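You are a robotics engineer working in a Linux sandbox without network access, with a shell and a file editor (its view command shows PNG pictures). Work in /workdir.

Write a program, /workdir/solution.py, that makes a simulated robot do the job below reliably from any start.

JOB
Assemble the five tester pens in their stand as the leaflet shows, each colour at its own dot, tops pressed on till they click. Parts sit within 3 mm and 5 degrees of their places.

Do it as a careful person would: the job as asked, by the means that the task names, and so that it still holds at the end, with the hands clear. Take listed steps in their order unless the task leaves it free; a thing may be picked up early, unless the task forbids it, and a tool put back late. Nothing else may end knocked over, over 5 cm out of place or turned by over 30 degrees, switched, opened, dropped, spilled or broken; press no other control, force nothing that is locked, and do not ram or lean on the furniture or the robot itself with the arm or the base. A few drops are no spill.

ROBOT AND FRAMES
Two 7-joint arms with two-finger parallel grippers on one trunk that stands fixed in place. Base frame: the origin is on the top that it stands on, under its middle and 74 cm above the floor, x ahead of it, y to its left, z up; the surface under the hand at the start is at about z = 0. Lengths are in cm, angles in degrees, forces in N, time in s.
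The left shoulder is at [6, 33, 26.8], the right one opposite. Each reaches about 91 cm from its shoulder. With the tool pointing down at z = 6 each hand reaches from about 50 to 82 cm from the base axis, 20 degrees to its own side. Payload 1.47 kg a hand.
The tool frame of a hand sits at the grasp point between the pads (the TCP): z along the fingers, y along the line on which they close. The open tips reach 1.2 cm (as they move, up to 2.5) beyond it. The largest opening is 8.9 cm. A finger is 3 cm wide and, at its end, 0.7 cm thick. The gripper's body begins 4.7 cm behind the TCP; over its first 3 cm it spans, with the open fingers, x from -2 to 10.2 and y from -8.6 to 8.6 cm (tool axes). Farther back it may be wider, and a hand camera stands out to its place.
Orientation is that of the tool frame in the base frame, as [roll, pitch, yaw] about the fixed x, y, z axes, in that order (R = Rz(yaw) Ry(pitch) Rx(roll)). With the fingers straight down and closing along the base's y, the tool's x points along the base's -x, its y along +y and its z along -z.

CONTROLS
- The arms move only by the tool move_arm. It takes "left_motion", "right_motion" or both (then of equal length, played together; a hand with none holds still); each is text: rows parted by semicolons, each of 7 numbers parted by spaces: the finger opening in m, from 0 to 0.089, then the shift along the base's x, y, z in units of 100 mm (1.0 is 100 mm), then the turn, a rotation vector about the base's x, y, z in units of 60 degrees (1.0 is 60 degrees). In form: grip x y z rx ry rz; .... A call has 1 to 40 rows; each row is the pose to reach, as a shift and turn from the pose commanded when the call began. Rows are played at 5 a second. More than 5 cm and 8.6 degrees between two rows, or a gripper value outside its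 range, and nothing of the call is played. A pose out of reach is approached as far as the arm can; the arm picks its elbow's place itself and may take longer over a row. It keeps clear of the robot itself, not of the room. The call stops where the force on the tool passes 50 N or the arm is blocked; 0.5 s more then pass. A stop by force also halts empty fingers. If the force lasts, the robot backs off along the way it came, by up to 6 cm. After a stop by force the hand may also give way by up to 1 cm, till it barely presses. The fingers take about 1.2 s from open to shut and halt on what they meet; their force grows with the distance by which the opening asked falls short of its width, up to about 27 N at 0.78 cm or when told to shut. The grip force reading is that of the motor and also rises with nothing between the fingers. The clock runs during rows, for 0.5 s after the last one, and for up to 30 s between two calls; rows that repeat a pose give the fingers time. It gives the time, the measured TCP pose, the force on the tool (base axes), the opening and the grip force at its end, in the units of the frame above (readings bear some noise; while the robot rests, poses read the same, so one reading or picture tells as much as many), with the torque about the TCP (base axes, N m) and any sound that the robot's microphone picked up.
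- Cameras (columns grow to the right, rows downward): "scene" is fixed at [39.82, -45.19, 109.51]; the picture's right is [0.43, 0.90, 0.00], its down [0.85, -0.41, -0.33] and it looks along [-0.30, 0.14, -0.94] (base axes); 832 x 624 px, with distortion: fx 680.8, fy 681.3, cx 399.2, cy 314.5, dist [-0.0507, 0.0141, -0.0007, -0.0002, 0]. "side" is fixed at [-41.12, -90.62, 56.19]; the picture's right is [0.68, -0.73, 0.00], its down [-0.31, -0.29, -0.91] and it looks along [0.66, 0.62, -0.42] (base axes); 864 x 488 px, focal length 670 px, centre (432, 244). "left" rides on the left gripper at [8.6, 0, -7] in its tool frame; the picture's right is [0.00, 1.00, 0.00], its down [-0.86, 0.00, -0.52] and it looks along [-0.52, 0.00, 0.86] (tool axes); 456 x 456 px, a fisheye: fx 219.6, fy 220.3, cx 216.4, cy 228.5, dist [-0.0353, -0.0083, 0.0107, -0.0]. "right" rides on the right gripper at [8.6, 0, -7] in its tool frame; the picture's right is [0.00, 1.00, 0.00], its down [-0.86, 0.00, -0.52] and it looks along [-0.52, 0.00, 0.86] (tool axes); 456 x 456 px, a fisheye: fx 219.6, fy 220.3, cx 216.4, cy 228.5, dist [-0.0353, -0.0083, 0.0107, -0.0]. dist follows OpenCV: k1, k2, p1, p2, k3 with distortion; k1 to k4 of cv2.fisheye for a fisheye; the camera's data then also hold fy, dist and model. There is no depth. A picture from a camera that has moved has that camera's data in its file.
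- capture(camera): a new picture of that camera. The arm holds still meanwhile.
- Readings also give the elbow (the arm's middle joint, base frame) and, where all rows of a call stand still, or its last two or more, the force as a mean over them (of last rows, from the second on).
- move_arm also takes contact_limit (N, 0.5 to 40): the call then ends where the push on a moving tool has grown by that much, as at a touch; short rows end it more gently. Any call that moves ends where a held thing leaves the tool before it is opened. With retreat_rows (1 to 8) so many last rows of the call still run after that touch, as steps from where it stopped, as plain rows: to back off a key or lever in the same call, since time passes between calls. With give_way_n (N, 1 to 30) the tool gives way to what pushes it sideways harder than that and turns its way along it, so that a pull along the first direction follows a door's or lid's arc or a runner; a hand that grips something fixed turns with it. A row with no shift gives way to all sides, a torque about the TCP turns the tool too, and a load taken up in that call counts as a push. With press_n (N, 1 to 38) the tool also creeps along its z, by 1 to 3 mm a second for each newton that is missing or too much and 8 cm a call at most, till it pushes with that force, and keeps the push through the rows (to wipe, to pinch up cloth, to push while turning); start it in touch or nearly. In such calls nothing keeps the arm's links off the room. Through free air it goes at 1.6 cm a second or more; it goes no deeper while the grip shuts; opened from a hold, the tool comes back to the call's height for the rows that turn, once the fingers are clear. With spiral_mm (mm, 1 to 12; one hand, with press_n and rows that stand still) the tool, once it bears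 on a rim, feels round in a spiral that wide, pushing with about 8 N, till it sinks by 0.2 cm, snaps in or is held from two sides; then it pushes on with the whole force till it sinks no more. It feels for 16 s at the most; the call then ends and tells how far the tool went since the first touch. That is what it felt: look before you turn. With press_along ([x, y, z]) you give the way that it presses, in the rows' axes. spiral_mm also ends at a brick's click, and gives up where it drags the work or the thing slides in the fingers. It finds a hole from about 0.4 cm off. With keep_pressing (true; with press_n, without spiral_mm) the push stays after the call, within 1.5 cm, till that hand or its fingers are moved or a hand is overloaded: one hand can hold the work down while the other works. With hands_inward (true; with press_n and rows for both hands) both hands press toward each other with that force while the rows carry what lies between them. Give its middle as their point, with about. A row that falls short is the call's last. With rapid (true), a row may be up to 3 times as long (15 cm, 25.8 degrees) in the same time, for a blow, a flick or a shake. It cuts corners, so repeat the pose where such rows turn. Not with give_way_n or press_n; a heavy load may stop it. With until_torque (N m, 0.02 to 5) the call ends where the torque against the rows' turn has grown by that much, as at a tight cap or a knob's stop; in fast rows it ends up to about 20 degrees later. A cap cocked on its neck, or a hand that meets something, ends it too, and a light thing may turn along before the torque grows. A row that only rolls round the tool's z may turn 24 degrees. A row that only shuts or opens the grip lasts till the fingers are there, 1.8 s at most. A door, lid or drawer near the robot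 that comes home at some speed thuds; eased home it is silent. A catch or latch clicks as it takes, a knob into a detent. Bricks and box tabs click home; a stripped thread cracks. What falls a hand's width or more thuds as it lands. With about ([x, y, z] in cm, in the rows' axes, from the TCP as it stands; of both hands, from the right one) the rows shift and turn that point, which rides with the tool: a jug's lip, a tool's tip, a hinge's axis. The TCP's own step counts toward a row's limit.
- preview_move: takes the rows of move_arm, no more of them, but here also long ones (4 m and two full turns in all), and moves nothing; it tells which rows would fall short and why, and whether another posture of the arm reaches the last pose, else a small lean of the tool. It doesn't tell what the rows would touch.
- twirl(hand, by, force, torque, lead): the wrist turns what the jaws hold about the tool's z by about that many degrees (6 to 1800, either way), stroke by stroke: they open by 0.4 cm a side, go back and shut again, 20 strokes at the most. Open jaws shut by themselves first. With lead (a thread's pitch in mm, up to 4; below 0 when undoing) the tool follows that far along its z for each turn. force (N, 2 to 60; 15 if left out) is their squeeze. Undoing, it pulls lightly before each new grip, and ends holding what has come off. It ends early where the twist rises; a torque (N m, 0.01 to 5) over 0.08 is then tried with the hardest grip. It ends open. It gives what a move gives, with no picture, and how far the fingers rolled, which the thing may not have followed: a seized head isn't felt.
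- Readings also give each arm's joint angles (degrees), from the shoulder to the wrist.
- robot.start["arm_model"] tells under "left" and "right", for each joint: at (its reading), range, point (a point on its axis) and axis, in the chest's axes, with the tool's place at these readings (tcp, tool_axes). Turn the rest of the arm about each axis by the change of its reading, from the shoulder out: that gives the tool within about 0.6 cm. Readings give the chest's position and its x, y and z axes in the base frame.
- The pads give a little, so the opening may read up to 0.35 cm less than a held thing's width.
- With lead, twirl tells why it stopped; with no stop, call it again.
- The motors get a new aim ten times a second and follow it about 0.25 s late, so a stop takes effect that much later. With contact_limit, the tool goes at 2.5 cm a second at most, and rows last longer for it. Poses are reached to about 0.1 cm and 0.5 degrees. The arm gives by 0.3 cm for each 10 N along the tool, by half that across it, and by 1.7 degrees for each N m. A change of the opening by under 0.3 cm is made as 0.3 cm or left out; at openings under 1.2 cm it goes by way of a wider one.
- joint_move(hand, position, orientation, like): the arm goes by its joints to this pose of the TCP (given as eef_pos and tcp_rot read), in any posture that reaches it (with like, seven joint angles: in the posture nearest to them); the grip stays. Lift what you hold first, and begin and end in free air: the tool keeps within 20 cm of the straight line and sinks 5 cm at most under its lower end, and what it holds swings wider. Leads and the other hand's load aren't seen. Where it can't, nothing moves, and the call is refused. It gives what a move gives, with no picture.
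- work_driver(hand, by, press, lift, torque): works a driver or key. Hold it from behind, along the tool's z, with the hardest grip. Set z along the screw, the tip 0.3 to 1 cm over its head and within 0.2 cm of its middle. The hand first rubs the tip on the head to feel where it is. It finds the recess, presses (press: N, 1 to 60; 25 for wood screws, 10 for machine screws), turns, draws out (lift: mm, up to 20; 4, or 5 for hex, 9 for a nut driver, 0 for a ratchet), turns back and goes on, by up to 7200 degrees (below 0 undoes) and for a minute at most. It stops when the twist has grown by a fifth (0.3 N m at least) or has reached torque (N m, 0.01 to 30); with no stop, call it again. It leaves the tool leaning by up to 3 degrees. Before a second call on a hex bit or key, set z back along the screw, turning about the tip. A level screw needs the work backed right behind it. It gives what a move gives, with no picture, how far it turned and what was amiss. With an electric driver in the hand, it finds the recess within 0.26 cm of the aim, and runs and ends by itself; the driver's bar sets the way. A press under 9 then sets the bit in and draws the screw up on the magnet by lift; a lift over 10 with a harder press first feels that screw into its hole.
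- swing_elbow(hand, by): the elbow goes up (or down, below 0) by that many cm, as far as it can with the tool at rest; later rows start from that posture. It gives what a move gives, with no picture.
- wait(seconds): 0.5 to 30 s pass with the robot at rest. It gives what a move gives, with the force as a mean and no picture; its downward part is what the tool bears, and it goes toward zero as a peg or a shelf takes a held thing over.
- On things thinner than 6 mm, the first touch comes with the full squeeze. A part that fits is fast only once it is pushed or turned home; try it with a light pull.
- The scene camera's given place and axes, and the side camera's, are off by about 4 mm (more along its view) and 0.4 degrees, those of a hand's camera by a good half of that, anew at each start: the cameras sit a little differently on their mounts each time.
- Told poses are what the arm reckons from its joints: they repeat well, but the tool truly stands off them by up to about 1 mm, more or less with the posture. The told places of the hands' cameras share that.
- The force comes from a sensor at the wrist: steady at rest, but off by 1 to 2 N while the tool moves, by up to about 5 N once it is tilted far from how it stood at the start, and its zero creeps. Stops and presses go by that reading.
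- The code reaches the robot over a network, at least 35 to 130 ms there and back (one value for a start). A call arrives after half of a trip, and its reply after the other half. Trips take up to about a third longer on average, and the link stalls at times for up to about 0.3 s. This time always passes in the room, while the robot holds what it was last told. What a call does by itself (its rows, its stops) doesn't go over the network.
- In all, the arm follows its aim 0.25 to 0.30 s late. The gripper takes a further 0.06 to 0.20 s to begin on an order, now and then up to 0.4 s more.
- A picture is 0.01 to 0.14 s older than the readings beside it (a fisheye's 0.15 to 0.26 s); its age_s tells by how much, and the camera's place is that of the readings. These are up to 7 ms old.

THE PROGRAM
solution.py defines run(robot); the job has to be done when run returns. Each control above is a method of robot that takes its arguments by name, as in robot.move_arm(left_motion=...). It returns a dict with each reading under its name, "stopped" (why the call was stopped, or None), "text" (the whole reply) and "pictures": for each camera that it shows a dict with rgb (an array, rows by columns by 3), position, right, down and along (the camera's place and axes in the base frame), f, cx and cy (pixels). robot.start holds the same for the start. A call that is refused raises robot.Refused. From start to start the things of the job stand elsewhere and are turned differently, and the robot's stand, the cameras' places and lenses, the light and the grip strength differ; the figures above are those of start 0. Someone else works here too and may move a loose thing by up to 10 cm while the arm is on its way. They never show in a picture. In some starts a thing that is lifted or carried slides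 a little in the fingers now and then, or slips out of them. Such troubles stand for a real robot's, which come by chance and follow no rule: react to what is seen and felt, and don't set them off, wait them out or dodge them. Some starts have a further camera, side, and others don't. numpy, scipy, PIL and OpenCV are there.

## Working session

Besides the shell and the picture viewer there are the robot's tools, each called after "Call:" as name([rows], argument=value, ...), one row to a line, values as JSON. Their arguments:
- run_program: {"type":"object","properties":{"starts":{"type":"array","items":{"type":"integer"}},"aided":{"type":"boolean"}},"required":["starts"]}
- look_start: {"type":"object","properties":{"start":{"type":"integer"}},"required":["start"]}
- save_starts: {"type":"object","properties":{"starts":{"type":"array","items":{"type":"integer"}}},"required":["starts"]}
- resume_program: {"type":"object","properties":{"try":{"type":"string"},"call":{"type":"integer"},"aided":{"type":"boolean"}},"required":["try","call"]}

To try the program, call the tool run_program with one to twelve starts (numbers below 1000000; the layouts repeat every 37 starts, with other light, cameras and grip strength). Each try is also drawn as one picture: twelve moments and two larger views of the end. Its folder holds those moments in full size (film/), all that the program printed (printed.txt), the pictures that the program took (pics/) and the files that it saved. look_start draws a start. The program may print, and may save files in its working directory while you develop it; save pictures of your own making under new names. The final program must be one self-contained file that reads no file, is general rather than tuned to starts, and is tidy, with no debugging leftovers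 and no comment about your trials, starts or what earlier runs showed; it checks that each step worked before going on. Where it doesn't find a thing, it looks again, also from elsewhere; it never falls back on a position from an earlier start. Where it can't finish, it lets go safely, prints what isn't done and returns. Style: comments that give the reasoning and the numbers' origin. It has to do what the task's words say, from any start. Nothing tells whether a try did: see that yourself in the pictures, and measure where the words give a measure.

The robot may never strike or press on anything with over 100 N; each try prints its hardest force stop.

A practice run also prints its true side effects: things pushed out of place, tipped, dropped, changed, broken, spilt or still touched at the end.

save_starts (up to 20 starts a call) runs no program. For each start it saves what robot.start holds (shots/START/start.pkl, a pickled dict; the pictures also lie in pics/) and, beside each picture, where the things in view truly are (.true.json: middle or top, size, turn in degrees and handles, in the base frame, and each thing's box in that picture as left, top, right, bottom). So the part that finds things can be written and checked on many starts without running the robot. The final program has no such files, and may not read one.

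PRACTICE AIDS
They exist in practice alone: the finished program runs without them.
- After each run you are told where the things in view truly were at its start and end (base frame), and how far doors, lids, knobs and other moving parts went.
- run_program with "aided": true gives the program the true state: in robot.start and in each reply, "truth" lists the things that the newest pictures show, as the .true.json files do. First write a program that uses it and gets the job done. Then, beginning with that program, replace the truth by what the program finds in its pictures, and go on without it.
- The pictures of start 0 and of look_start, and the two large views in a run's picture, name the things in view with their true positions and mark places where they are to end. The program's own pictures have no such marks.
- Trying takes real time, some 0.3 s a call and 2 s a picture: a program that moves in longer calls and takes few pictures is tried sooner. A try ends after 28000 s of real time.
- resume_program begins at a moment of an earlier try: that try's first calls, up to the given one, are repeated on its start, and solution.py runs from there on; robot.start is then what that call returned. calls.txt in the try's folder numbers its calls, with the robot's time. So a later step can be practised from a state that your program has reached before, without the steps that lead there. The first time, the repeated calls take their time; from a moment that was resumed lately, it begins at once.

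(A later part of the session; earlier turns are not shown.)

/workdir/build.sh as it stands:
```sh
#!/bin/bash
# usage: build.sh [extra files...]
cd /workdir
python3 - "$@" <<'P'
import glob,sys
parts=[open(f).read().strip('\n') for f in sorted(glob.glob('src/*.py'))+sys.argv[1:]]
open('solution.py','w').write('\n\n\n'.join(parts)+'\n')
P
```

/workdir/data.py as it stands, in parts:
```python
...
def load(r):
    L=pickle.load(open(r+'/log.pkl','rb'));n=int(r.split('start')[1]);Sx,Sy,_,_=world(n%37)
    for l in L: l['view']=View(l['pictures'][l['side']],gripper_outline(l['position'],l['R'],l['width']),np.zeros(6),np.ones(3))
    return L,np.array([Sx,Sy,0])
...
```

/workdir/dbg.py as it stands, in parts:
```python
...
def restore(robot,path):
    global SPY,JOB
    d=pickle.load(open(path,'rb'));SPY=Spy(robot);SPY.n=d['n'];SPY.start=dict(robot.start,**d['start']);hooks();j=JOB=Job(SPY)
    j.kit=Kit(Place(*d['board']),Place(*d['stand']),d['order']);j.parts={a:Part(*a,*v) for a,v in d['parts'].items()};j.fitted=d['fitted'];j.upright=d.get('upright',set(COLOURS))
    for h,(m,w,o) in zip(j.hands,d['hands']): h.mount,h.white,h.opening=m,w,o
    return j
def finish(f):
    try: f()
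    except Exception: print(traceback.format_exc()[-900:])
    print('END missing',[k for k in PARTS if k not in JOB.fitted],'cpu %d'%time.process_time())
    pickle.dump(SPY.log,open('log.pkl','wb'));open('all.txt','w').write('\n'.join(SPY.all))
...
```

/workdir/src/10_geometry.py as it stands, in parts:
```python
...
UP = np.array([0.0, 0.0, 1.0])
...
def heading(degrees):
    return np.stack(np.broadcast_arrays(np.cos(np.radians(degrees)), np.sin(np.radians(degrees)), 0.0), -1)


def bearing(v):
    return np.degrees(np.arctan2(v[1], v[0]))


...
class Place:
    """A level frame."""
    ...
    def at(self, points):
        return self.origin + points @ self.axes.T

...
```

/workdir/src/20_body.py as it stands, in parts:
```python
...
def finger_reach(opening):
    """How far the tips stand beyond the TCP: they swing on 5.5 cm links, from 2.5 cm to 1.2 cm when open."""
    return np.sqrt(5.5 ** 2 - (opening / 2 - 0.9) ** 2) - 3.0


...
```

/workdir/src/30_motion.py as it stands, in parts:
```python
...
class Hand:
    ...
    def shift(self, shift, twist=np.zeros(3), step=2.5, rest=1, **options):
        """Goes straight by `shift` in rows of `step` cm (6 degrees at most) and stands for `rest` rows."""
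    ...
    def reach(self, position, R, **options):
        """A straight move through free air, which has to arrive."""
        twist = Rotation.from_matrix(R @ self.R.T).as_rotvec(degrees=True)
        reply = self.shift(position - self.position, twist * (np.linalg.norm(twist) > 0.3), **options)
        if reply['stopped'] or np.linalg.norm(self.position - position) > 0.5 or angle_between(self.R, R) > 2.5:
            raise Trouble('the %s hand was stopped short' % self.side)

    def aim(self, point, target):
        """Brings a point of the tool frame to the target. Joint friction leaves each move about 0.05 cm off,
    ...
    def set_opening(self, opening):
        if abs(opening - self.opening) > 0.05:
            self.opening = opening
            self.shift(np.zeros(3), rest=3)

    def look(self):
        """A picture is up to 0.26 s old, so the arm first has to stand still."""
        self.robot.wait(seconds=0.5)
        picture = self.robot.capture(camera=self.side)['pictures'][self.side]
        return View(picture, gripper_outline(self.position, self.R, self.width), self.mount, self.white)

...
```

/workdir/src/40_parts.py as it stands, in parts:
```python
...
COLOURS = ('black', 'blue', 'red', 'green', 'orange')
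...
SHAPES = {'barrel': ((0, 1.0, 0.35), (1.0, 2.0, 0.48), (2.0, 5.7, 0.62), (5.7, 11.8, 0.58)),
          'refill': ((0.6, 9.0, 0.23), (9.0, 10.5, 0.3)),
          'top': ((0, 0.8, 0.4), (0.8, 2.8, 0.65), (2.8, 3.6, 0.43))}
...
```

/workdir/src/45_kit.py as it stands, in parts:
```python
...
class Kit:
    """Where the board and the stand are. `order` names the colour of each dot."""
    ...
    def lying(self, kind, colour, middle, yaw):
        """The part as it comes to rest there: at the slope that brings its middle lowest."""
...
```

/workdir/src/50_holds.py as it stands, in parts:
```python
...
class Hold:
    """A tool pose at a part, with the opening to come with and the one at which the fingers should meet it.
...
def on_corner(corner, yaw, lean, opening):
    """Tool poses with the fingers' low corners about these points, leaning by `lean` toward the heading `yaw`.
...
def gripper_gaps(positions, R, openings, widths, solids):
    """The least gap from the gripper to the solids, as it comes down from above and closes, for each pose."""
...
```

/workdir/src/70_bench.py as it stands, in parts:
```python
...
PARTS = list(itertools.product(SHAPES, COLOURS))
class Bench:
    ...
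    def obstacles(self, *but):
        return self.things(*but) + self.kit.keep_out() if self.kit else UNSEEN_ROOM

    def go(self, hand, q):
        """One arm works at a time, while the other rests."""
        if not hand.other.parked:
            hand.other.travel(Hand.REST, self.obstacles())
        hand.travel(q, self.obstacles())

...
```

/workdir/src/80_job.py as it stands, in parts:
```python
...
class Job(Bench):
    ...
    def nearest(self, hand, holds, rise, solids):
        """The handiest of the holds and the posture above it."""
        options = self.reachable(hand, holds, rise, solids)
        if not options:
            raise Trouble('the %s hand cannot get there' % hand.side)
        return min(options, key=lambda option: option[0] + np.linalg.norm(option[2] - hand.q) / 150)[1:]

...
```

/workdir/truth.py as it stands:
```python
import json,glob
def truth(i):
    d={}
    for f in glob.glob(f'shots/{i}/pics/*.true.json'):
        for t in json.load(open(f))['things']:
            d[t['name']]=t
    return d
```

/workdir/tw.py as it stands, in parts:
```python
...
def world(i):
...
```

```bash
cd /workdir && cat src/60_seeing.py
```

```text
# ---------------------------------------------------------------- pictures

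# What each refill takes from the red, green and blue behind it.
INKS = ((0.86, 0.9, 1), (1, 0.86, 0.26), (0.39, 0.9, 1), (1, 0.62, 0.97), (0.12, 0.54, 1))


def gripper_outline(position, R, opening):
    """Boxes that cover what the gripper hides from its own camera."""
    tip, boxes = finger_reach(opening), [((-1, 0, -9.2), (6.6, 12, 10))]
    for side in (-1, 1):
        boxes += [((0, side * (opening / 2 + 0.7), tip - 2.2), (3.2, 1.5, 4.6)),
                  ((0, side * (opening / 2 + 2.2), tip - 6.0), (3.4, 4.6, 4.6))]
    return [Box(position + R @ centre, R, size) for centre, size in boxes]


class View:
    """A hand camera's picture. `mount` corrects the told camera by a shift and a turn in its own axes,
    and `white` is the colour that the stand has in this camera."""

    def __init__(self, picture, gripper, mount, white):
        self.picture, self.gripper, self.white = picture, gripper, white
        told = np.column_stack([picture[name] for name in ('right', 'down', 'along')])
        self.place = picture['position'] + told @ mount[:3]
        self.axes = told @ Rotation.from_rotvec(mount[3:], degrees=True).as_matrix()

    def retuned(self, mount, white):
        return View(self.picture, self.gripper, mount, white)

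    def rgb(self):
        """With the colour cast taken out, and scaled so that the usual brightness is 1."""
        rgb = self.picture['rgb'] / self.white
        return (rgb / np.median(rgb[40:280, 100:340, 1])).astype(np.float32)

    def evidence(self):
        """For each colour a picture from 0 to 1. In log(red / green) and log(blue / green) the parts lie at: red
        (1.0, 0), orange (0.6, -0.6), green (-0.5, -0.5), blue (-0.3, 0.5); wood is at (0.26, -0.34) at most."""
        rgb = self.rgb
        red, blue = (np.log((rgb[..., k] + 0.05) / (rgb[..., 1] + 0.05)) for k in (0, 2))
        seen = {'red': ramp(np.minimum(red, red + blue), 0.25, 0.6),
                'green': ramp(np.minimum(-red, -blue), 0.1, 0.32),
                'blue': ramp(np.minimum(blue - red, 2 * blue), 0.2, 0.6)}
        seen['orange'] = ramp(np.minimum(red, -blue), 0.32, 0.46) * ramp(rgb[..., 0], 0.4, 0.6) * (1 - seen['red'])
        plain = 1 - np.max(list(seen.values()), 0)
        around = self.background(31)
        seen['black'] = plain * ramp(rgb.max(2) / np.clip(around.max(2), 0.8, 1.1), 0.72, 0.45)
        seen['white'] = plain * ramp(rgb.min(2) / around.min(2), 1.1, 1.35)
        seen['wood'] = (red - blue) / 0.4
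        # Each of the five colours, and a hole, is dark in at least one channel.
        seen['spot'] = ramp(rgb.min(2) / cv2.dilate(cv2.blur(rgb.min(2), (3, 3)), np.ones((17, 17))), 0.85, 0.45)
        return seen

    def inks(self):
        """The same for refills, which are so thin that what lies behind shows through: they are told by how much
        of that they take away in each channel."""
        taken = 1 - self.rgb / self.background(19)
        fits = np.exp((unit(taken) @ unit(INKS).T - 1) / 0.01) + 1e-30
        shares = fits / fits.sum(2, keepdims=True) * ramp(taken.max(2, keepdims=True), 0.15, 0.45)
        return dict(zip(COLOURS, np.moveaxis(shares, 2, 0).astype(np.float32).copy()))

    def background(self, size):
        return cv2.medianBlur(np.clip(self.rgb * 100, 1, 255).astype(np.uint8), size) / np.float32(100)

    def showing(self, colour, kind=None):
        return (self.inks if kind == 'refill' else self.evidence)[colour]

    def project(self, points):
        lens, ray = self.picture, (points - self.place) @ self.axes
        across = np.hypot(ray[..., 0], ray[..., 1]) + 1e-9
        angle = np.arctan2(across, ray[..., 2])
        bent = angle * np.polyval([*lens['dist'][::-1], 1], angle ** 2)
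        # The told centre counts from the corner of the first pixel, arrays from its middle.
        return ray[..., :2] * (bent / across)[..., None] * [lens['f'], lens['fy']] + [lens['cx'], lens['cy']] - 0.5

    def rays(self, pixels):
        lens = self.picture
        flat = (pixels + 0.5 - [lens['cx'], lens['cy']]) / [lens['f'], lens['fy']]
        angle = bent = np.linalg.norm(flat, axis=-1, keepdims=True)
        for _ in range(4):
            angle = bent / np.polyval([*lens['dist'][::-1], 1], angle ** 2)
        return np.concatenate([unit(flat) * np.sin(angle), np.cos(angle)], -1) @ self.axes.T

    def sample(self, image, points):
        pixels = self.project(points).astype(np.float32)
        flat = pixels.reshape(-1, pixels.shape[-2], 2)
        return cv2.remap(image, flat, None, cv2.INTER_LINEAR).reshape(pixels.shape[:-1] + image.shape[2:])

    def sees(self, points, solids=()):
        """The lens is good out to 54 degrees from its axis."""
        rays = unit(points - self.place)
        visible = rays @ self.axes[:, 2] > np.cos(np.radians(54))
        for solid in [*self.gripper, *solids]:
            toward = solid.centre - self.place
            near = visible & (np.maximum(rays @ toward, 0) ** 2 > toward @ toward - solid.bound ** 2)
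            if near.any():
                visible[near] = ~solid.hides(points[near], self.place)
        return visible


def chart(views, colour, points, solids=(), unseen=0.0, kind=None):
    """The evidence for a colour at these points, from all views that see them; near ones count most."""
    total, weights = np.full(points.shape[:-1], unseen * 1e-12), np.full(points.shape[:-1], 1e-12)
    for view in views:
        weight = view.sees(points, solids) / np.sum((points - view.place) ** 2, -1) ** 2
        total += weight * view.sample(view.showing(colour, kind), points)
        weights += weight
    return total / weights


def matches(image, points, pitch, size, pattern, yaws, count=1):
    """The best places (score, point, yaw) of a pattern in a chart whose rows run along y. The pattern gives for
    points of its own frame where the chart should be high and where low; a perfect match scores 1."""
    high, low = pattern(Place([0, 0, 0], 0).grid(size / 2, size / 2, pitch))
    kernel, scores = (high / high.sum() - low / low.sum()).astype(np.float32), []
    for yaw in yaws:
        turned = cv2.warpAffine(kernel, cv2.getRotationMatrix2D([len(kernel) // 2] * 2, float(yaw), 1), kernel.shape)
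        scores.append(cv2.filter2D(image.astype(np.float32), -1, turned))
    best, turns, found = np.max(scores, 0), np.argmax(scores, 0), []
    for _ in range(count):
        at = np.unravel_index(best.argmax(), best.shape)
        found.append((best[at], points[at], yaws[turns[at]]))
        best[np.linalg.norm(points - points[at], axis=-1) < size / 2] = -1
    return found


# ---------------------------------------------------------------- finding the stand and the board

def stand_pattern(points):
    apart = np.linalg.norm(points[..., None, :] - DISCS, axis=-1).min(-1)
    return apart < DISC_RADIUS, (apart > DISC_RADIUS + 0.3) & (np.abs(points) < STAND / 2 - 0.3).all(-1)


def find_stand(views, around, reach):
    """The stand's rough place within `reach` of a point at the height of its top, or None."""
    points = Place(around, 0).grid(reach + 12, reach + 12, 0.2)
    image = chart(views, 'spot', points, unseen=0.4)
    score, point, yaw = matches(image, points, 0.2, 24, stand_pattern, np.arange(0, 360, 3))[0]
    if score < 0.4:
        return None
    # Turned half round, the pattern nearly fits again; the dots are the row that has colours.
    both = [Place(point, yaw), Place(Place(point, yaw).at(HOLES[2] + DOTS[2]), yaw + 180)]
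    return max(both, key=lambda stand: dot_colours(views, stand)[:, 1:].sum())


def dot_colours(views, stand):
    """How much each dot looks like each colour."""
    points = np.array([Place(dot, 0).grid(0.3, 0.3, 0.15) for dot in stand.at(DOTS)])
    return np.column_stack([chart(views, colour, points).mean((1, 2)) for colour in COLOURS])


def disc_pixels(view, stand, solids):
    """The middles of the holes and dots that show plainly near where they should: {number: pixel}."""
    found = {}
    for number, centre in enumerate(stand.at(DISCS)):
        for _ in range(4):
            points = Place(centre, 0).grid(1.3, 1.3, 0.1)
            rgb, apart = view.sample(view.rgb, points), np.linalg.norm(points - centre, axis=-1)
            ground = np.median(rgb[(apart > 1.05) & (apart < 1.3)], 0)
            contrast = ground - np.median(rgb[apart < 0.5], 0) + 1e-6
            share = ramp((ground - rgb) @ contrast / (contrast @ contrast), 0.25, 0.75) * (apart < 1.15) + 1e-9
            centre = np.tensordot(share, points, 2) / share.sum()
        radius = np.sqrt(share.sum() / np.pi) * 0.1
        if (abs(radius - DISC_RADIUS) < 0.12 and (contrast / ground).max() > 0.4
                and view.sees(points[apart < 1.0], solids).all()):
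            found[number] = view.project(centre)
    return found


def disc_errors(views, pixels, stand):
    """In units of 0.2 px, which is how well a disc's middle is found."""
    return np.concatenate([(view.project(stand.at(DISCS[k])) - pixel) / 0.2
                           for view, found in zip(views, pixels) for k, pixel in found.items()])


def calibrate(views, stand):
    """The camera's mount and the stand's place that fit views from several sides, or None.
    The mount is expected within 0.3 cm and 0.3 degrees of what is told."""
    pixels = []
    for view in views:
        rough = find_stand([view], stand.origin, 3)
        pixels.append(disc_pixels(view, rough, ()) if rough and rough.axes[:, 0] @ stand.axes[:, 0] > 0 else {})
    if sum(len(found) >= 7 for found in pixels) < 3:
        return None

    def errors(x):
        mounted = [view.retuned(x[:6], view.white) for view in views]
        return np.append(disc_errors(mounted, pixels, stand.moved(x[6:])), x[:6] / 0.3)

    fit = least_squares(errors, np.zeros(10), loss='soft_l1', f_scale=2)
    return (fit.x[:6], stand.moved(fit.x[6:])) if np.median(np.abs(fit.fun)) < 2 else None


def stand_white(views, stand):
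    points = stand.grid(3, 11, 0.3)
    return np.median(np.vstack([view.sample(view.picture['rgb'], points)[view.sees(points)] for view in views]), 0)


def locate_stand(view, kit, rough, solids):
    """The stand's exact place near a rough one, from one calibrated view. None unless three discs show there,
    two of them dots of the right colours."""
    pixels = rough and disc_pixels(view, rough, solids)
    if not pixels or len(pixels) < 3:
        return None
    fit = least_squares(lambda x: disc_errors([view], [pixels], rough.moved(np.insert(x, 2, 0))), np.zeros(3),
                        loss='soft_l1', f_scale=2)
    stand = rough.moved(np.insert(fit.x, 2, 0))
    colours = dot_colours([view], stand)[range(5), [COLOURS.index(colour) for colour in kit.order]]
    return stand if np.count_nonzero(colours > 0.4) >= 2 and np.median(np.abs(fit.fun)) < 4 else None


def board_pattern(points):
    outside = Box([0, 0, 0], np.eye(3), BOARD).distance(points)
    wood = clearance([Box([x, y, 0], np.eye(3), size) for (x, y, _), size in WOOD], points[..., None, :], 0)
    return (outside > 0.5) & (outside < 1.5) | (wood < -0.3), (outside < -0.3) & (wood > 1)


def find_board(views, stand):
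    """The board's rough place, or None: a grey plate on a wooden table, with wooden pieces on it."""
    points = Place(stand.origin - (STAND[2] - 1) * UP, 0).grid(55, 55, 0.4)
    image = np.clip(chart(views, 'wood', points, unseen=0.5), 0, 1)
    score, point, yaw = matches(image, points, 0.4, 82, board_pattern, np.arange(0, 360, 2))[0]
    return Place(point - UP, yaw) if score > 0.5 else None


def refine_board(views, kit):
    """Moves the board's model onto the edges between wood and grey. Only edges whose side face is turned away
    from the camera are used, as those are true outlines."""
    for reach in (1.2, 0.8, 0.5, 0.5):
        rows, offsets = [], []
        for box in [kit.plate] + kit.wood:
            for k, sign in itertools.product((0, 1), (-1, 1)):
                normal, half = sign * box.axes[:, k], box.half[1 - k] - 0.3
                edge = (box.centre + box.half[2] * UP + box.half[k] * normal
                        + np.outer(np.linspace(-half, half, int(half) + 4), box.axes[:, 1 - k]))
                across = edge[:, None] + np.outer(np.linspace(-reach, reach, 15), normal) + 0.02 * UP
                for view in views:
                    wood = view.sample(view.evidence['wood'], across)
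                    inner, outer = wood[:, :3].mean(1), wood[:, -3:].mean(1)
                    good = ((np.abs(inner - outer) > 0.6) & view.sees(across, kit.solids).all(1)
                            & (unit(view.place - edge) @ normal < 0.05))
                    # Edges count less from afar, where a pixel and the arm's own errors are larger.
                    weight = 20 / np.linalg.norm(edge[good] - view.place, axis=1)
                    inside = ramp(wood[good], outer[good, None], inner[good, None]).mean(1)
                    swing = np.radians(np.cross(edge[good] - kit.board.origin, normal)[:, 2])
                    rows.append(weight[:, None] * np.column_stack([np.tile(normal[:2], (len(swing), 1)), swing]))
                    offsets.append(weight * (inside - 0.5) * 2 * reach * 15 / 14)
        rows, offsets = np.vstack(rows), np.concatenate(offsets)
        fit = least_squares(lambda x: np.append(rows @ x - offsets, 0.2 * x), np.zeros(3), loss='soft_l1', f_scale=0.1)
        kit.board = kit.board.moved(np.insert(fit.x, 2, 0))
    return np.count_nonzero(np.abs(fit.fun) < 0.15)


# ---------------------------------------------------------------- finding parts

def silhouette(part, eye, rays, start, blur):
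    """How far the part, from `start` along it, covers each ray with its colour and with its white end."""
    cos, toward = rays @ part.axis, part.tip - eye
    sin = np.sqrt(np.maximum(1 - cos ** 2, 1e-6))
    aside = np.abs(rays @ np.cross(part.axis, toward)) / sin
    along = (rays @ toward * cos - part.axis @ toward) / sin
    covers = []
    for a, b, radius in SHAPES[part.kind]:
        bulge = np.abs(cos) * np.sqrt(np.maximum(radius ** 2 - aside ** 2, 0))
        inside = np.minimum(radius - aside, bulge + np.minimum(along - max(a, start) * sin, b * sin - along))
        covers.append(ramp(inside, -blur, blur) * (b > start))
    white, coloured = covers.pop(), np.max(covers, 0)
    return (np.where(cos < 0, np.minimum(coloured, 1 - white), coloured),
            np.where(cos < 0, white, np.minimum(white, 1 - coloured)))


class Window:
    """The pixels of a view around a part that nothing hides."""

    def __init__(self, view, part, solids, margin):
        self.view = view
        along = np.linspace(0, part.length, int(3 * part.length))
        free = along[clearance(solids, part.at(along)[:, None], 0) > 0] if part.upright else along
        self.start = free[0] if len(free) else 0.0
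        spine = part.at(along[along >= self.start])
        distance = np.linalg.norm(spine - view.place, axis=1)
        self.pixel = distance.mean() / view.picture['f']
        mask, pixels = np.zeros(view.rgb.shape[:2], np.uint8), view.project(spine).round().astype(int)
        for pixel, far in zip(pixels, distance):
            cv2.circle(mask, pixel.tolist(), int((part.radius + margin) * view.picture['f'] / max(far, 5)) + 1, 1, -1)
        rays = view.rays(np.column_stack([columns, rows]))
        depth = distance[np.argmax(rays @ unit(spine - view.place).T, 1)] - 2 * part.radius
        keep = view.sees(view.place + rays * depth[:, None], solids)
        self.rays, self.shown = rays[keep], keep.sum() / max(len(keep), 1)
        self.colour = view.showing(part.colour, part.kind)[rows, columns][keep]
        self.white = view.evidence['white'][rows, columns][keep]

    def cover(self, part, blur=0.0):
        return silhouette(part, self.view.place, self.rays, self.start, max(blur, self.pixel))


def windows(views, part, solids, margin):
    """Of the views that show a fair share of the part, the three that show it best."""
    found = [Window(view, part, solids, margin) for view in views if view.sees(part.at([0, part.length / 2])).any()]
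    return sorted((w for w in found if w.shown > 0.35), key=lambda w: w.pixel / w.shown)[:3]


def likeness(views, part, solids):
    """How well the pictures bear the part out: the overlap (0 to 1) of its outline with its colour, plus up to
    a quarter for a white end that is white. None where no picture shows the place."""
    sums = np.zeros(4)
    for window in windows(views, part, solids, 0.5):
        coloured, white = window.cover(part)
        sums += [np.minimum(coloured, window.colour).sum(), np.maximum(coloured, window.colour).sum(),
                 white @ window.white, white.sum()]
    return sums[0] / sums[1] + 0.25 * sums[2] / (sums[3] + 1) if sums[1] > 10 else None


def fit_part(views, part, solids, spread, axes=np.eye(3)):
    """Moves the part's outline onto its colour. `spread` is how far it may be off, as three shifts and three turns
    in the given axes (0 where it can't). Neighbouring pixels err together, so each is given little weight."""
    spread, first = np.asarray(spread, float), part
    free, x = np.diag(spread)[spread > 0], np.zeros(np.count_nonzero(spread))
    for margin, blur in ((0.9, 0.4), (0.5, 0.0)):
        near = windows(views, part, solids, margin)

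        def errors(x):
            moved = first.moved(x @ free, first.centre, axes)
            return np.concatenate([x] + [(w.cover(moved, blur)[0] - w.colour) * 0.5 for w in near])

        x = least_squares(errors, x, xtol=1e-3, ftol=1e-3, max_nfev=15).x
        part = first.moved(x @ free, first.centre, axes)
    return part


def settle(views, part, kit, solids):
    """Fits a part that stands in a hole or lies, and gives its score with it. A lying one is tried both ways round."""
    if part.upright:
        fits = [fit_part(views, part, solids, (0.12, 0.12, 0, 0, 0, 0))]
    else:
        fits, coloured = [], (SHAPES[part.kind][0][0] + SHAPES[part.kind][-1][0]) / 2
        for fit in (part, kit.lying(*part.key, part.at(2 * coloured - part.length / 2), bearing(-part.axis))):
            for _ in range(2):
                fit = fit_part(views, fit, solids, (1, 1, 0, 0, 0, 20))
                fit = kit.lying(*part.key, fit.centre, bearing(fit.axis))
            fits.append(fit)
    return max(((likeness(views, fit, solids) or 0, fit) for fit in fits), key=lambda found: found[0])


def lying_guesses(views, kind, colour, kit):
    """Where the colour forms a bar of the part's size on the board or the table."""
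    part = Part(kind, colour, [0, 0, 0], [1, 0, 0])
    begins, ends = SHAPES[kind][0][0], SHAPES[kind][-1][0]
    ahead = np.array([view.place + 0.3 * view.place[2] * view.axes[:, 2] for view in views])
    points = Place((ahead.max(0) + ahead.min(0)) / 2, 0).grid(*np.ptp(ahead, axis=0)[:2] / 2 + 20, 0.15)
    points[..., 2] = kit.floor(points) + part.radius + 0.05
    image = chart(views, colour, points, kit.solids[2:], kind=kind)

    def bar(own):
        outside = np.maximum(np.abs(own[..., 0]) - (ends - begins) / 2, np.abs(own[..., 1]) - part.radius)
        return outside < 0, (outside > 0.15) & (outside < 0.7)

    found = matches(image, points, 0.15, ends + 1.6, bar, np.arange(0, 180, 5 if ends > 5 else 12), 5)
    return [kit.lying(kind, colour, point + heading(yaw) * (part.length - begins - ends) / 2, yaw)
            for score, point, yaw in found if score > 0.2]
```

```bash
cd /workdir && cat off.py tw.py t14.py t17.py; ls v | head -80; ls runs shots
```

```text
import pickle,time,glob,sys
for f in sorted(glob.glob('/workdir/src/*.py')): exec(compile(open(f).read(),f,'exec'))
np.set_printoptions(precision=2,suppress=True,linewidth=170)
class Fake:
    class Refused(Exception): pass
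    def __init__(s,i): s.start=pickle.load(open(f'/workdir/shots/{i}/start.pkl','rb'))
def mk(robot):
    rd=dict(robot.start);L=Hand(robot,'left',rd);R=Hand(robot,'right',rd);L.other=R;R.other=L;return L,R
# truth-based world for offline tests
from off import *
from truth import truth
def world(i):
    t=truth(i)
    bl=[v for k,v in t.items() if 'barrel' in k];rf=[v for k,v in t.items() if 'refill' in k]
    Sx=np.median([v['centre'][0] for v in bl])-1.1 if bl else np.median([v['centre'][0] for v in rf])-4.7
    off={'blue':34.5,'orange':30.3,'red':26.1,'black':21.9,'green':17.7}
    Sy=np.median([v['centre'][1]-off[v['name'].split()[0]] for v in bl])
    I=np.eye(3)
    fix=dict(table=Box([0,0,-5],I,[400,400,10]),board=Box([Sx+.2,Sy,0.45],I,[15.5,75,0.9]),stand=Box([Sx,Sy,3.4],I,[7,23,5]),
      block=Box([Sx+4.7,Sy-26,3.15],I,[3.6,21,4.5]),rack=Box([Sx-3.2,Sy-26,1.7],I,[3.5,20.8,1.6]),
      rail1=Box([Sx+1.1-3.2,Sy+26.1,1.75],I,[1.2,21,1.7]),rail2=Box([Sx+1.1+3.2,Sy+26.1,1.75],I,[1.2,21,1.7]))
    parts={}
    for k,v in t.items():
        w=k.split()
        if 'barrel' in k: parts['barrel',w[0]]=Part('barrel',w[0],np.array(v['centre'])-[5.9,0,0],[1,0,0])
        elif 'refill' in k: parts['refill',w[1]]=Part('refill',w[1],np.array(v['centre'])-[0,0,5.25],[0,0,1])
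        elif 'pen top' in k:
            a=UP if v['tilt']<20 else heading(v['yaw']+90)
            parts['top',w[0]]=Part('top',w[0],np.array(v['centre'])-1.8*a,a)
    return Sx,Sy,fix,parts
from tw import *
def mkjob(i,flip=1):
    Sx,Sy,fix,parts=world(i)
    job=Job(Fake(i));job.kit=kit=Kit(Place([Sx+1,Sy,.9],0),Place([Sx,Sy,5.9],0),list(COLOURS))
    for h in job.hands: h.readings[h.side+'_joint angles']=Hand.REST.copy()
    job.hands[1].readings['right_joint angles']=Hand.REST+[0,20,0,0,0,0,0]
    for c in COLOURS:
        for k in ('barrel','refill'): job.parts[k,c]=kit.fitted(k,c);job.fitted.add((k,c))
        p=parts['top',c]
        job.parts['top',c]=p if p.upright else kit.lying('top',c,p.centre,bearing(p.axis*flip))
    return job
def simpush(job,k,push):
    part=job.parts[k]
    near=[part]+[o for o in job.parts.values() if not o.upright and o is not part and np.linalg.norm(o.centre-part.centre)<10]
    H=Huddle(near,job.things(*[o.key for o in near])[2:])
    b=both_fingers(TIP_BALLS,np.array([push.opening]));b[...,:3]=placed(b,push.position[None]+np.random.normal(0,.1,3)*[1,1,0],push.R[None])
    D,j=H.shove(b,flat(push.way)[None],np.random.uniform(0,.6))
    for o,d in zip(near,D[0]): job.parts[o.key]=job.kit.lying(*o.key,H.origin+[d[2].real,d[2].imag,0],np.degrees(np.angle(d[4]-d[0])))
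if __name__=='__main__':
  for i in [int(a) for a in sys.argv[2:]] or range(int(sys.argv[1]),37,2):
    job=mkjob(i);out=[];t=time.time();n=0
    todo=[('top',c) for c in COLOURS]
    while todo:
        for f,k in itertools.product((square_holds,loose_holds),todo):
            p=job.parts[k]
            if p.upright and f is loose_holds: continue
            r=job.plan(p,f(p),f is square_holds)
            if r:
                if not p.upright: out.append('%s:%s%s%.1f'%(k[1][:3],f.__name__[0].upper(),'e' if r[1].width>3 else '',r[1].cost))
                todo.remove(k);job.parts[k]=job.kit.fitted(*k);job.fitted.add(k);break
        else:
            n+=1
            if n>5: break
            k=todo[n%len(todo)];r=job.plan_push(k)
            out.append('PUSH %s %s'%(k[1][:3],r and '%.1f'%r[1].cost))
            if r: simpush(job,k,r[1])
    print(i,*out,'STUCK' if todo else '',*[k[1] for k in todo],'%.0fs'%(time.time()-t),flush=True)
from tw import *
ims=[]
col={'black':(0,0,0),'blue':(255,60,0),'red':(0,0,255),'green':(0,160,0),'orange':(0,140,255)}
for i,cs in [(0,'green orange'),(7,'blue red'),(12,'blue red'),(13,'blue orange'),(14,'blue red'),(20,'blue red'),(25,'black red'),(28,'blue red'),(30,'black blue'),(32,'black blue'),(33,'black blue'),(24,'blue red')]:
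    Sx,Sy,fix,parts=world(i)
    kit=Kit(Place([Sx+1,Sy,.9],0),Place([Sx,Sy,5.9],0),list(COLOURS))
    im=np.full((300,260,3),255,np.uint8)
    m=np.mean([parts['top',c].centre for c in cs.split()],0)
    def px(p): return (int((p[0]-m[0])*24+130),int((m[1]-p[1])*24+150))
    for b in [kit.plate,kit.holder]+kit.wood[:2]:
        cv2.rectangle(im,px(b.centre-b.half),px(b.centre+b.half),(120,120,120),1)
    for k,p in parts.items():
        if k[0]=='top':
            if p.upright: cv2.circle(im,px(p.centre),15,col[k[1]],1)
            else:
                n=np.cross(UP,p.axis)
                for a,b,r in SHAPES['top']: cv2.fillPoly(im,[np.array([px(p.at(a)+r*n),px(p.at(b)+r*n),px(p.at(b)-r*n),px(p.at(a)-r*n)])],col[k[1]])
    cv2.putText(im,'%d (%.0f,%.0f)'%(i,m[0],m[1]),(2,14),0,.5,(0,0,0));cv2.rectangle(im,(0,0),(259,299),(255,0,255))
    ims.append(im)
cv2.imwrite('v/a.png',np.vstack([np.hstack(ims[k*4:k*4+4]) for k in range(3)]))
a.png
b.png
sheet0.png
sheet12.png
sheet18.png
sheet24.png
sheet30.png
sheet6.png
runs:
003_start1
004_start1
005_start1
006_start1
007_start1
008_start1
009_start1
010_start1
011_start1
012_start1
013_start1
014_start1
015_start1
016_start1
017_start12
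018_start12
019_start12
020_start0
020_start13
020_start24
020_start28
020_start33
020_start7
021_start7
022_start37
022_start44
022_start51
022_start52
022_start54
022_start56
022_start57
022_start62
022_start65
022_start67
022_start69
022_start70
023_start38
024_start49
024_start54
024_start65
024_start75
025_start54
025_start65
026_start102
026_start79
026_start81
026_start91

shots:
0
1
10
11
12
13
14
15
16
17
18
19
2
20
21
22
23
24
25
26
27
28
29
3
30
31
32
33
34
35
36
4
5
6
7
8
9
```

View /workdir/start0/pics/000_scene.png

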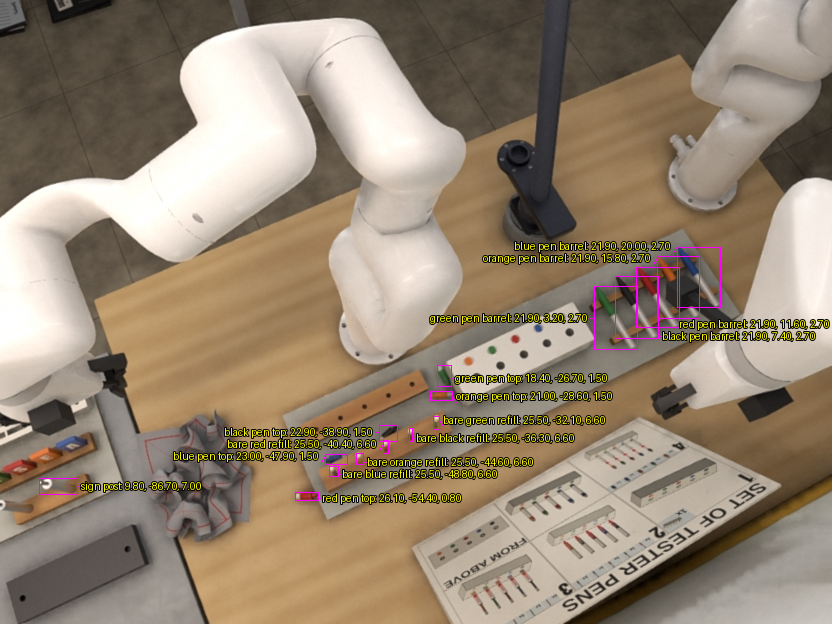

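```bash
cd /workdir && cat t13.py; cat > t20.py <<'E'
from tw import *
ims=[]
col={'black':(0,0,0),'blue':(255,60,0),'red':(0,0,255),'green':(0,160,0),'orange':(0,140,255)}
S=7
for i in range(37):
    Sx,Sy,fix,parts=world(i)
    kit=Kit(Place([Sx+1,Sy,.9],0),Place([Sx,Sy,5.9],0),list(COLOURS))
    im=np.full((330,190,3),255,np.uint8)
    m=np.array([Sx-2,Sy-26])
    def px(p): return (int((p[0]-m[0])*S+95),int((m[1]-p[1])*S+165))
    for b in [kit.plate,kit.holder]+kit.wood[:2]:
        cv2.rectangle(im,px(b.centre-b.half),px(b.centre+b.half),(120,120,120),1)
    cv2.circle(im,px([6,-33]),int(5.2*S),(200,0,200),1)
    for k,p in parts.items():
        if k[0]=='top':
            if p.upright: cv2.circle(im,px(p.centre),5,col[k[1]],1)
            else:
                n=np.cross(UP,p.axis)
                for a,b,r in SHAPES['top']: cv2.fillPoly(im,[np.array([px(p.at(a)+r*n),px(p.at(b)+r*n),px(p.at(b)-r*n),px(p.at(a)-r*n)])],col[k[1]])
    cv2.putText(im,'%d (%.0f,%.0f)'%(i,Sx,Sy),(2,14),0,.5,(0,0,0));cv2.rectangle(im,(0,0),(189,329),(255,0,255))
    ims.append(im)
ims+= [np.zeros_like(im)]*3
cv2.imwrite('v/a.png',np.vstack([np.hstack(ims[k*10:k*10+10]) for k in range(4)]))
E
python3 t20.py
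```

```text
from tw import *
ims=[]
col={'black':(0,0,0),'blue':(255,60,0),'red':(0,0,255),'green':(0,160,0),'orange':(0,140,255)}
for i in range(37):
    Sx,Sy,fix,parts=world(i)
    kit=Kit(Place([Sx+1,Sy,.9],0),Place([Sx,Sy,5.9],0),list(COLOURS))
    im=np.full((300,130,3),255,np.uint8)
    def px(p): return (int((p[0]-Sx+10)*6.5),int((Sy-6-p[1])*7.5))
    for b in [kit.plate,kit.holder]+kit.wood[:2]:
        cv2.rectangle(im,px(b.centre-b.half),px(b.centre+b.half),(120,120,120),1)
    n=0
    for k,p in parts.items():
        if k[0]=='top':
            n+=1
            if p.upright: cv2.circle(im,px(p.centre),4,col[k[1]],1)
            else: cv2.line(im,px(p.at(0.6)),px(p.at(3.0)),col[k[1]],8)
    cv2.circle(im,px([6,-33]),60,(200,0,200),1)
    cv2.putText(im,'%d n%d'%(i,n),(2,12),0,.4,(0,0,0))
    ims.append(im)
ims+= [ims[0]*0]*3
cv2.imwrite('v/a.png',np.vstack([np.hstack(ims[k*10:k*10+10]) for k in range(4)]))
```

View /workdir/v/a.png

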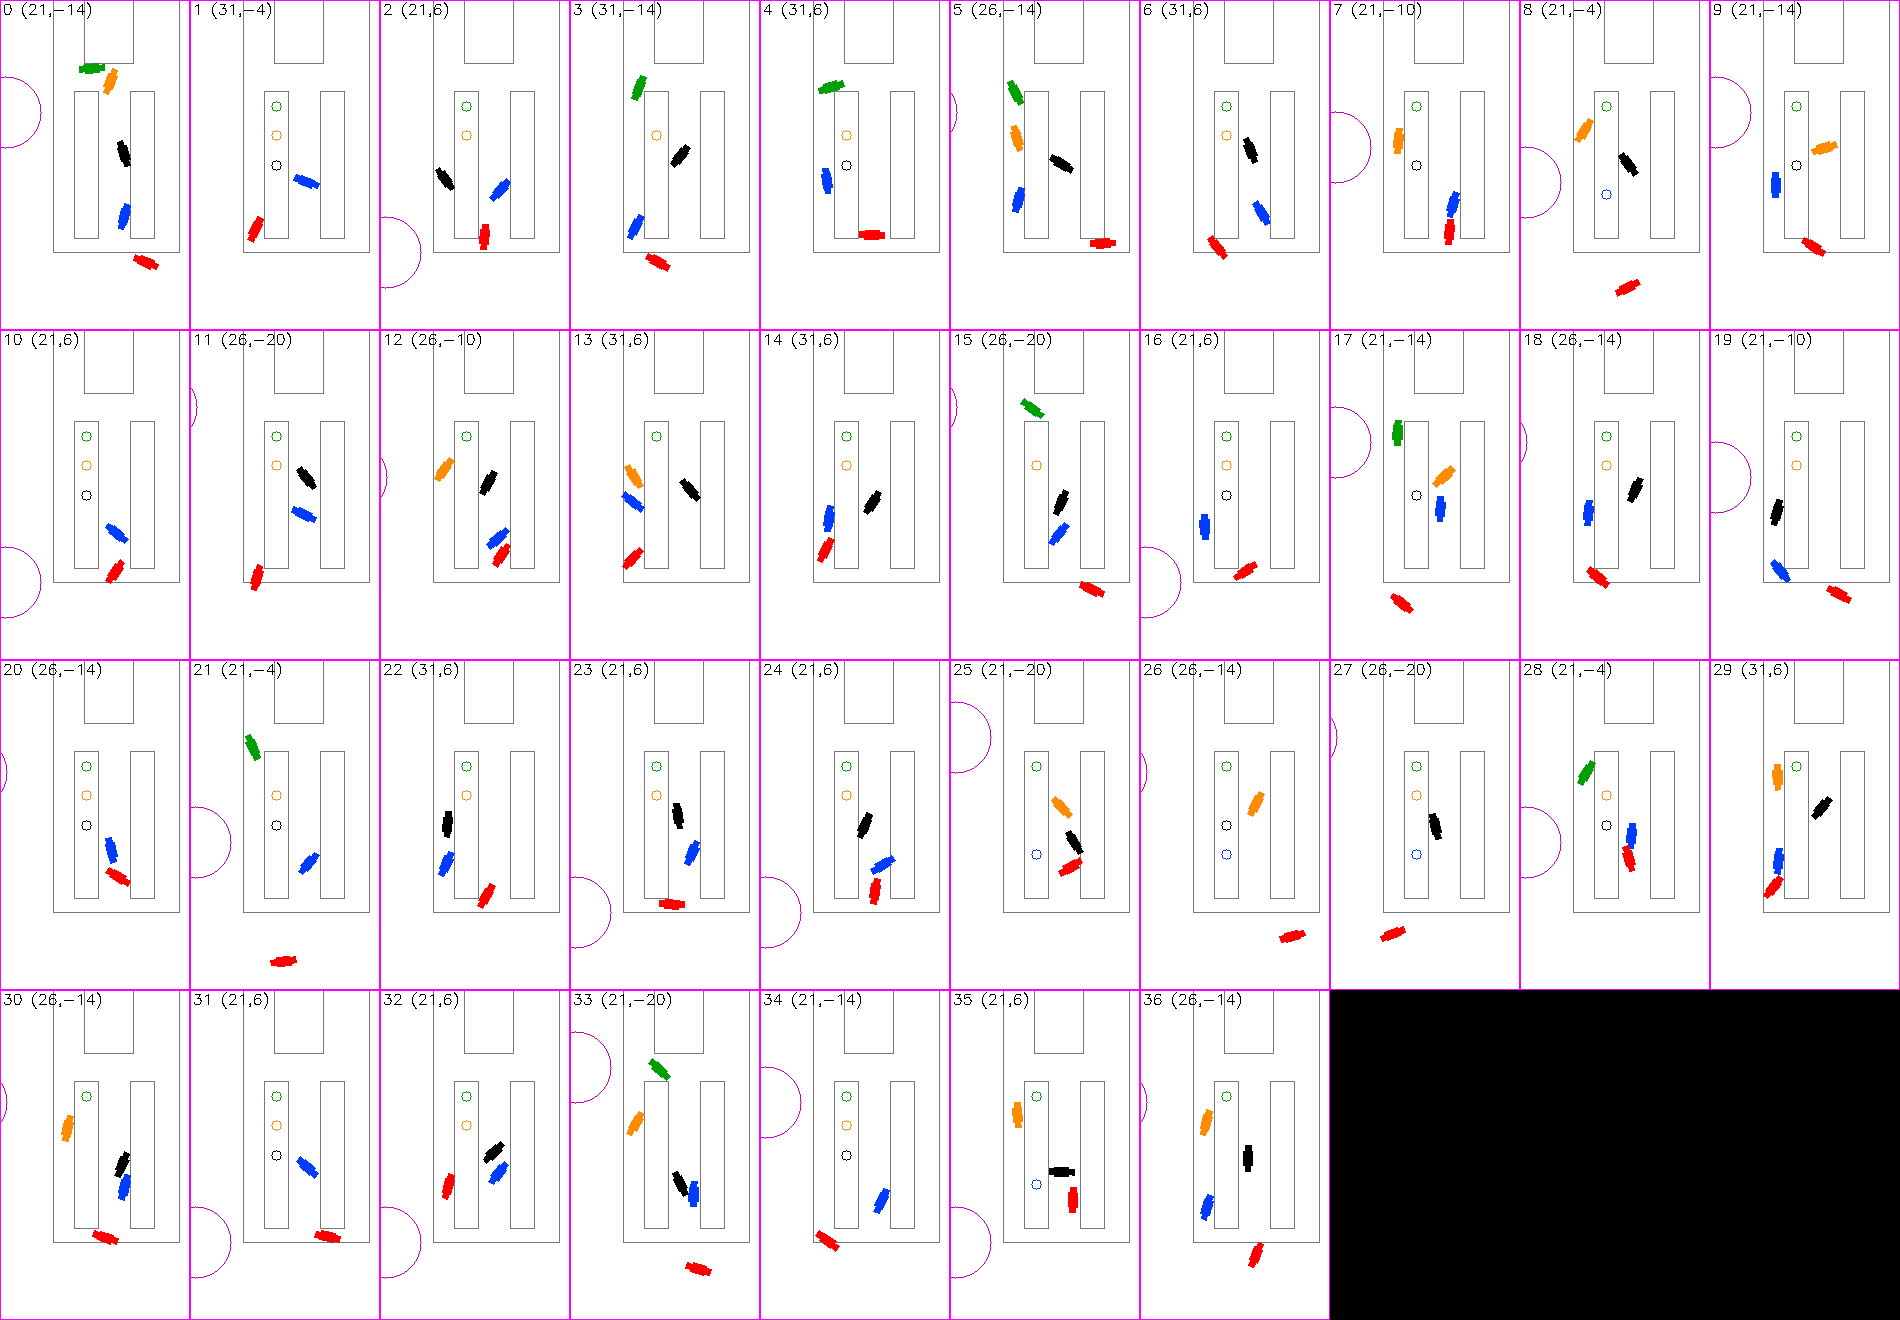

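```bash
cd /workdir && cat runs/024_start49/printed.txt | tail -20; tail -5 runs/024_start49/calls.txt; python3 - <<'E'
import pickle,numpy as np
np.set_printoptions(precision=2,suppress=True)
for r in ['024_start49','026_start102','026_start91','026_start81']:
    d=pickle.load(open(f'runs/{r}/state_nudge.pkl','rb'))
    print(r,d['n'],d['board'],[ (k[1],v[0]+1.8*v[1],v[1]) for k,v in d['parts'].items() if k not in d['fitted']])
E
grep -c . runs/024_start49/calls.txt; cat exp.py | head -30
```

```text
  STAND relocated [25.75 -9.44  5.95] -0.049218082715411664
  STAND relocated [25.78 -9.44  5.95] -0.008847164025150761
#354 take top black l [ 6.  -0.1] cost 2.0 op 2.9 [ 0.56 -0.16 -0.08] tilt 90 cpu 31
Trying again: the fingers met something on their way down
#362 take top orange l [0.  0.1] cost 3.1 op 4.1 [-0.05  0.06 -0.08] tilt 90 cpu 33
  grip 1.25
  #374 laid [27.04 10.45  1.58]
#378 take top orange l [22.   2.8 -1. ] cost 0.5 op 2.3 [ 0.04 -0.09 -0.08] tilt 90 cpu 34
  STAND relocated [25.78 -9.44  5.95] 0.008946189408889003
  STAND relocated [25.79 -9.46  5.95] 0.027214813912356816
  STAND relocated [25.77 -9.45  5.95] 0.1064279354689914
#429 take top black l [5.  0.1] cost 3.0 op 4.3 [ 0.1  -0.05 -0.08] tilt 90 cpu 39
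  grip 1.25
  #438 laid [ 30.5  -29.26   5.78]
#442 take top black l [22.   2.8  1. ] cost 3.2 op 2.3 [ 0.1  -0.07 -0.08] tilt 90 cpu 41
  STAND relocated [25.75 -9.44  5.95] 0.10034189536133623
  STAND relocated [25.74 -9.47  5.95] 0.04308871335201315
  STAND relocated [25.77 -9.47  5.95] 0.08085230939577655
#482 stage nudge
END 482 calls; missing [('top', 'blue'), ('top', 'red')] cpu 45
478 751.4 s move_arm
479 753.7 s move_arm
480 755.1 s move_arm
481 756.2 s wait
482 756.3 s capture
024_start49 482 (array([26.77, -9.55,  0.93]), np.float64(-0.060342624533165065)) [('red', array([ 27.55, -44.23,   1.58]), array([-0.53, -0.85,  0.  ])), ('blue', array([ 27.04, -41.77,   1.58]), array([0.73, 0.68, 0.  ]))]
026_start102 473 (array([21.78, -4.55,  0.92]), np.float64(-0.017270365840241587)) [('red', array([ 20.69, -35.32,   1.57]), array([ 0.23, -0.97,  0.  ])), ('blue', array([ 21.24, -32.05,   1.57]), array([0.1, 1. , 0. ])), ('green', array([ 14.89, -23.03,   1.57]), array([-0.69, -0.72,  0.  ]))]
026_start91 595 (array([ 21.73, -14.5 ,   0.95]), np.float64(0.1381731002928624)) [('green', array([ 14.87, -31.71,   1.6 ]), array([-0.02,  1.  ,  0.  ]))]
026_start81 470 (array([21.78, -9.52,  0.9 ]), np.float64(0.06353586041873023)) [('red', array([ 22.22, -45.13,   1.55]), array([0.07, 1.  , 0.  ])), ('blue', array([ 22.73, -41.29,   1.55]), array([0.24, 0.97, 0.  ])), ('orange', array([ 15.16, -32.03,   1.55]), array([0.11, 0.99, 0.  ])), ('green', array([ 17.58, -27.13,   3.5 ]), array([0., 0., 1.]))]
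482
def run(robot):
    global SPY,JOB
    SPY=Spy(robot);hooks();JOB=Job(SPY)
    old=Hand.joint_step
    def js(self,q,halvings=2):
        n=SPY.n
        try: old(self,q,0)
        except Trouble as t:
            print(t,'from',self.q,'to',q)
            for s in (0,.5,1):
                qq=self.q+s*(q-self.q);c,r=self.arm.body(qq,hand_balls(self.opening));fr=np.count_nonzero(self.arm.link<=1)
                print(' tcp',self.arm.pose(qq)[0][0],'z',self.arm.pose(qq)[1][0][:,2],'mast',[round(float(clearance([m],c[:,fr:],r[fr:])[0]),1) for m in MAST],'other %.1f own %.1f'%(clearance([self.other.as_solid(self.other.q)],c,r)[0],self.arm.own_gap(c,r)[0]),'ag %.1f'%self.arm.agility(qq)[0],'slack %.0f'%self.arm.slack(qq))
            p,R=(v[0] for v in self.arm.pose(q));tw=Rotation.from_matrix(R@self.R.T).as_rotvec(degrees=True)
            row=' '.join('%.4f'%v for v in [self.opening/100,*((p-self.position)/10),*(tw/60)])
            print([l for l in robot.preview_move(**{self.side+'_motion':row})['text'].split('\n') if not l.startswith(('left_','right_','chest','time','head'))])
            if not halvings: raise SystemError
            js(self,(self.q+q)/2,halvings-1);js(self,q,halvings-1)
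    Hand.joint_step=js
    try: JOB.work()
    except SystemError: pass
```

```bash
cd /workdir && cat > exp.py <<'E'
def drag_test(j,key,way,leans,along=1.8,yaws=range(0,360,15)):
    part=j.parts[key];ridge=part.at(along)+part.radius*UP
    yaw,lean=(v.ravel() for v in np.meshgrid(np.array(yaws,float),leans))
    P,R=on_corner(ridge,yaw,lean,np.zeros(len(yaw)))
    flat_=np.abs(lean)<1
    P[flat_]=ridge-finger_reach(0)*R[flat_][:,:,2]
    holds=[Hold(part,p,r,0,0,0,(y,l)) for p,r,y,l in zip(P,R,yaw,lean)]
    walls=[s for s in j.obstacles(*PARTS)]
    g=np.minimum(gripper_gaps(P,R,yaw*0,yaw*0,walls),gripper_gaps(P+way,R,yaw*0,yaw*0,walls))
    holds=[h for h,x in zip(holds,g) if x>.2]
    hand=j.hands[0]
    hold,q=j.nearest(hand,holds,8,j.obstacles(key))
    hand.set_opening(0);j.go(hand,q)
    hand.look();t0=dict(SPY.truth)
    hand.reach(hold.position+1*UP,hold.R,contact_limit=6);hand.aim(np.zeros(3),hold.position+UP)
    r=hand.shift(-1.3*UP,step=.1,contact_limit=2.5)
    print(key,hold.style,'touch',r['stopped'],hand.position-hold.position,r[hand.side+'_force'])
    for k in range(2):
        r=hand.shift(way/2,step=.3,rest=2);print('  ',hand.position-hold.position,r[hand.side+'_force'])
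    hand.shift(8*UP);hand.look()
    for n,t in SPY.truth.items():
        if 'top' in n and t['tilt']>20: print('  ',n,np.array(t['centre'])-t0[n]['centre'],'yaw',t0[n]['yaw'],t['yaw'],'asked',way)
    t=SPY.truth[part.name];a=heading(t['yaw']+90);j.parts[key]=j.kit.lying(*key,np.array(t['centre']),bearing(a*np.sign(a@part.axis)))
def run(robot):
    j=restore(robot,'/workdir/runs/024_start49/state_nudge.pkl')
    def f():
        drag_test(j,('top','red'),j.parts['top','red'].axis*2,[20,-20])
        drag_test(j,('top','blue'),np.array([0,2.5,0]),[20,-20])
        drag_test(j,('top','blue'),np.array([0,2.5,0]),[.1])
        drag_test(j,('top','blue'),j.parts['top','blue'].axis*1,[.1])
    finish(f)
E
./build.sh dbg.py exp.py
```

```text
(no output)
```

Call:
resume_program(try="024_start49", call=482, aided=true)

```text
start 49: the program ran to its end; ended at 756 s after 0 calls; force stops 0; side effects: none; picture: runs/027_start49/film.png
truly, at the start (base frame, cm): black pen barrel middle [26.9, 12.4, 2.7], turned -90.0 degrees; bare black refill middle [30.5, -31.3, 6.6], turned -90.0 degrees; blue pen barrel middle [26.9, 25.0, 2.7], turned -90.0 degrees; bare blue refill middle [30.5, -43.8, 6.6], turned -90.0 degrees; red pen barrel middle [26.9, 16.6, 2.7], turned -90.0 degrees; bare red refill middle [30.5, -35.4, 6.6], turned -90.0 degrees; green pen barrel middle [26.9, 8.2, 2.7], turned -90.0 degrees; bare green refill middle [30.5, -27.1, 6.6], turned -90.0 degrees; orange pen barrel middle [26.9, 20.8, 2.7], turned -90.0 degrees; bare orange refill middle [30.5, -39.6, 6.6], turned -90.0 degrees; black pen top middle [25.7, -33.8, 1.5], turned -29.0 degrees; blue pen top middle [27.1, -41.7, 1.5], turned 133.0 degrees; red pen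 top middle [27.6, -44.1, 1.5], turned 146.0 degrees; green pen top middle [22.6, -27.1, 3.5], turned -90.0 degrees; orange pen top middle [19.4, -31.9, 1.5], turned -36.0 degrees; sign post middle [14.8, -81.7, 7.0], turned -90.0 degrees
truly, at the end (base frame, cm): black pen barrel middle [26.6, -1.0, 7.4], turned -87.0 degrees; bare black refill middle [26.7, -1.1, 6.9], turned -33.0 degrees; blue pen barrel middle [26.6, -5.2, 7.4], turned -99.0 degrees; bare blue refill middle [26.7, -5.2, 6.9], turned -24.0 degrees; red pen barrel middle [26.4, -9.6, 7.4], turned -112.0 degrees; bare red refill middle [24.5, -13.0, 6.2], turned -46.0 degrees; green pen barrel middle [26.6, -13.7, 7.4], turned -115.0 degrees; bare green refill middle [26.6, -13.7, 6.9], turned -58.0 degrees; orange pen barrel middle [26.6, -17.9, 7.4], turned -135.0 degrees; bare orange refill middle [26.6, -17.9, 6.9], turned -33.0 degrees; black pen top middle [26.6, -1.0, 14.3], turned 41.0 degrees; blue pen top middle [27.1, -41.7, 1.5], turned 133.0 degrees; red pen top middle [27.6, -44.1, 1.5], turned 146.0 degrees; green pen top middle [26.6, -13.7, 14.3], turned -76.0 degrees; orange pen top middle [26.6, -17.9, 14.3], turned 152.0 degrees; pen tester stand middle [25.8, -9.5, 3.4], turned -90.0 degrees
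Traceback (most recent call last):
  File "solution.py", line 1772, in finish
    try: f()
         ~^^
  File "solution.py", line 1809, in f
    drag_test(j,('top','red'),j.parts['top','red'].axis*2,[20,-20])
    ~~~~~~~~~^^^^^^^^^^^^^^^^^^^^^^^^^^^^^^^^^^^^^^^^^^^^^^^^^^^^^^
  File "solution.py", line 1794, in drag_test
    hold,q=j.nearest(hand,holds,8,j.obstacles(key))
           ~~~~~~~~~^^^^^^^^^^^^^^^^^^^^^^^^^^^^^^^
  File "solution.py", line 1384, in nearest
    raise Trouble('the %s hand cannot get there' % hand.side)
<run_path>.Trouble: the left hand cannot get there

END missing [('top', 'blue'), ('top', 'red')] cpu 0
```

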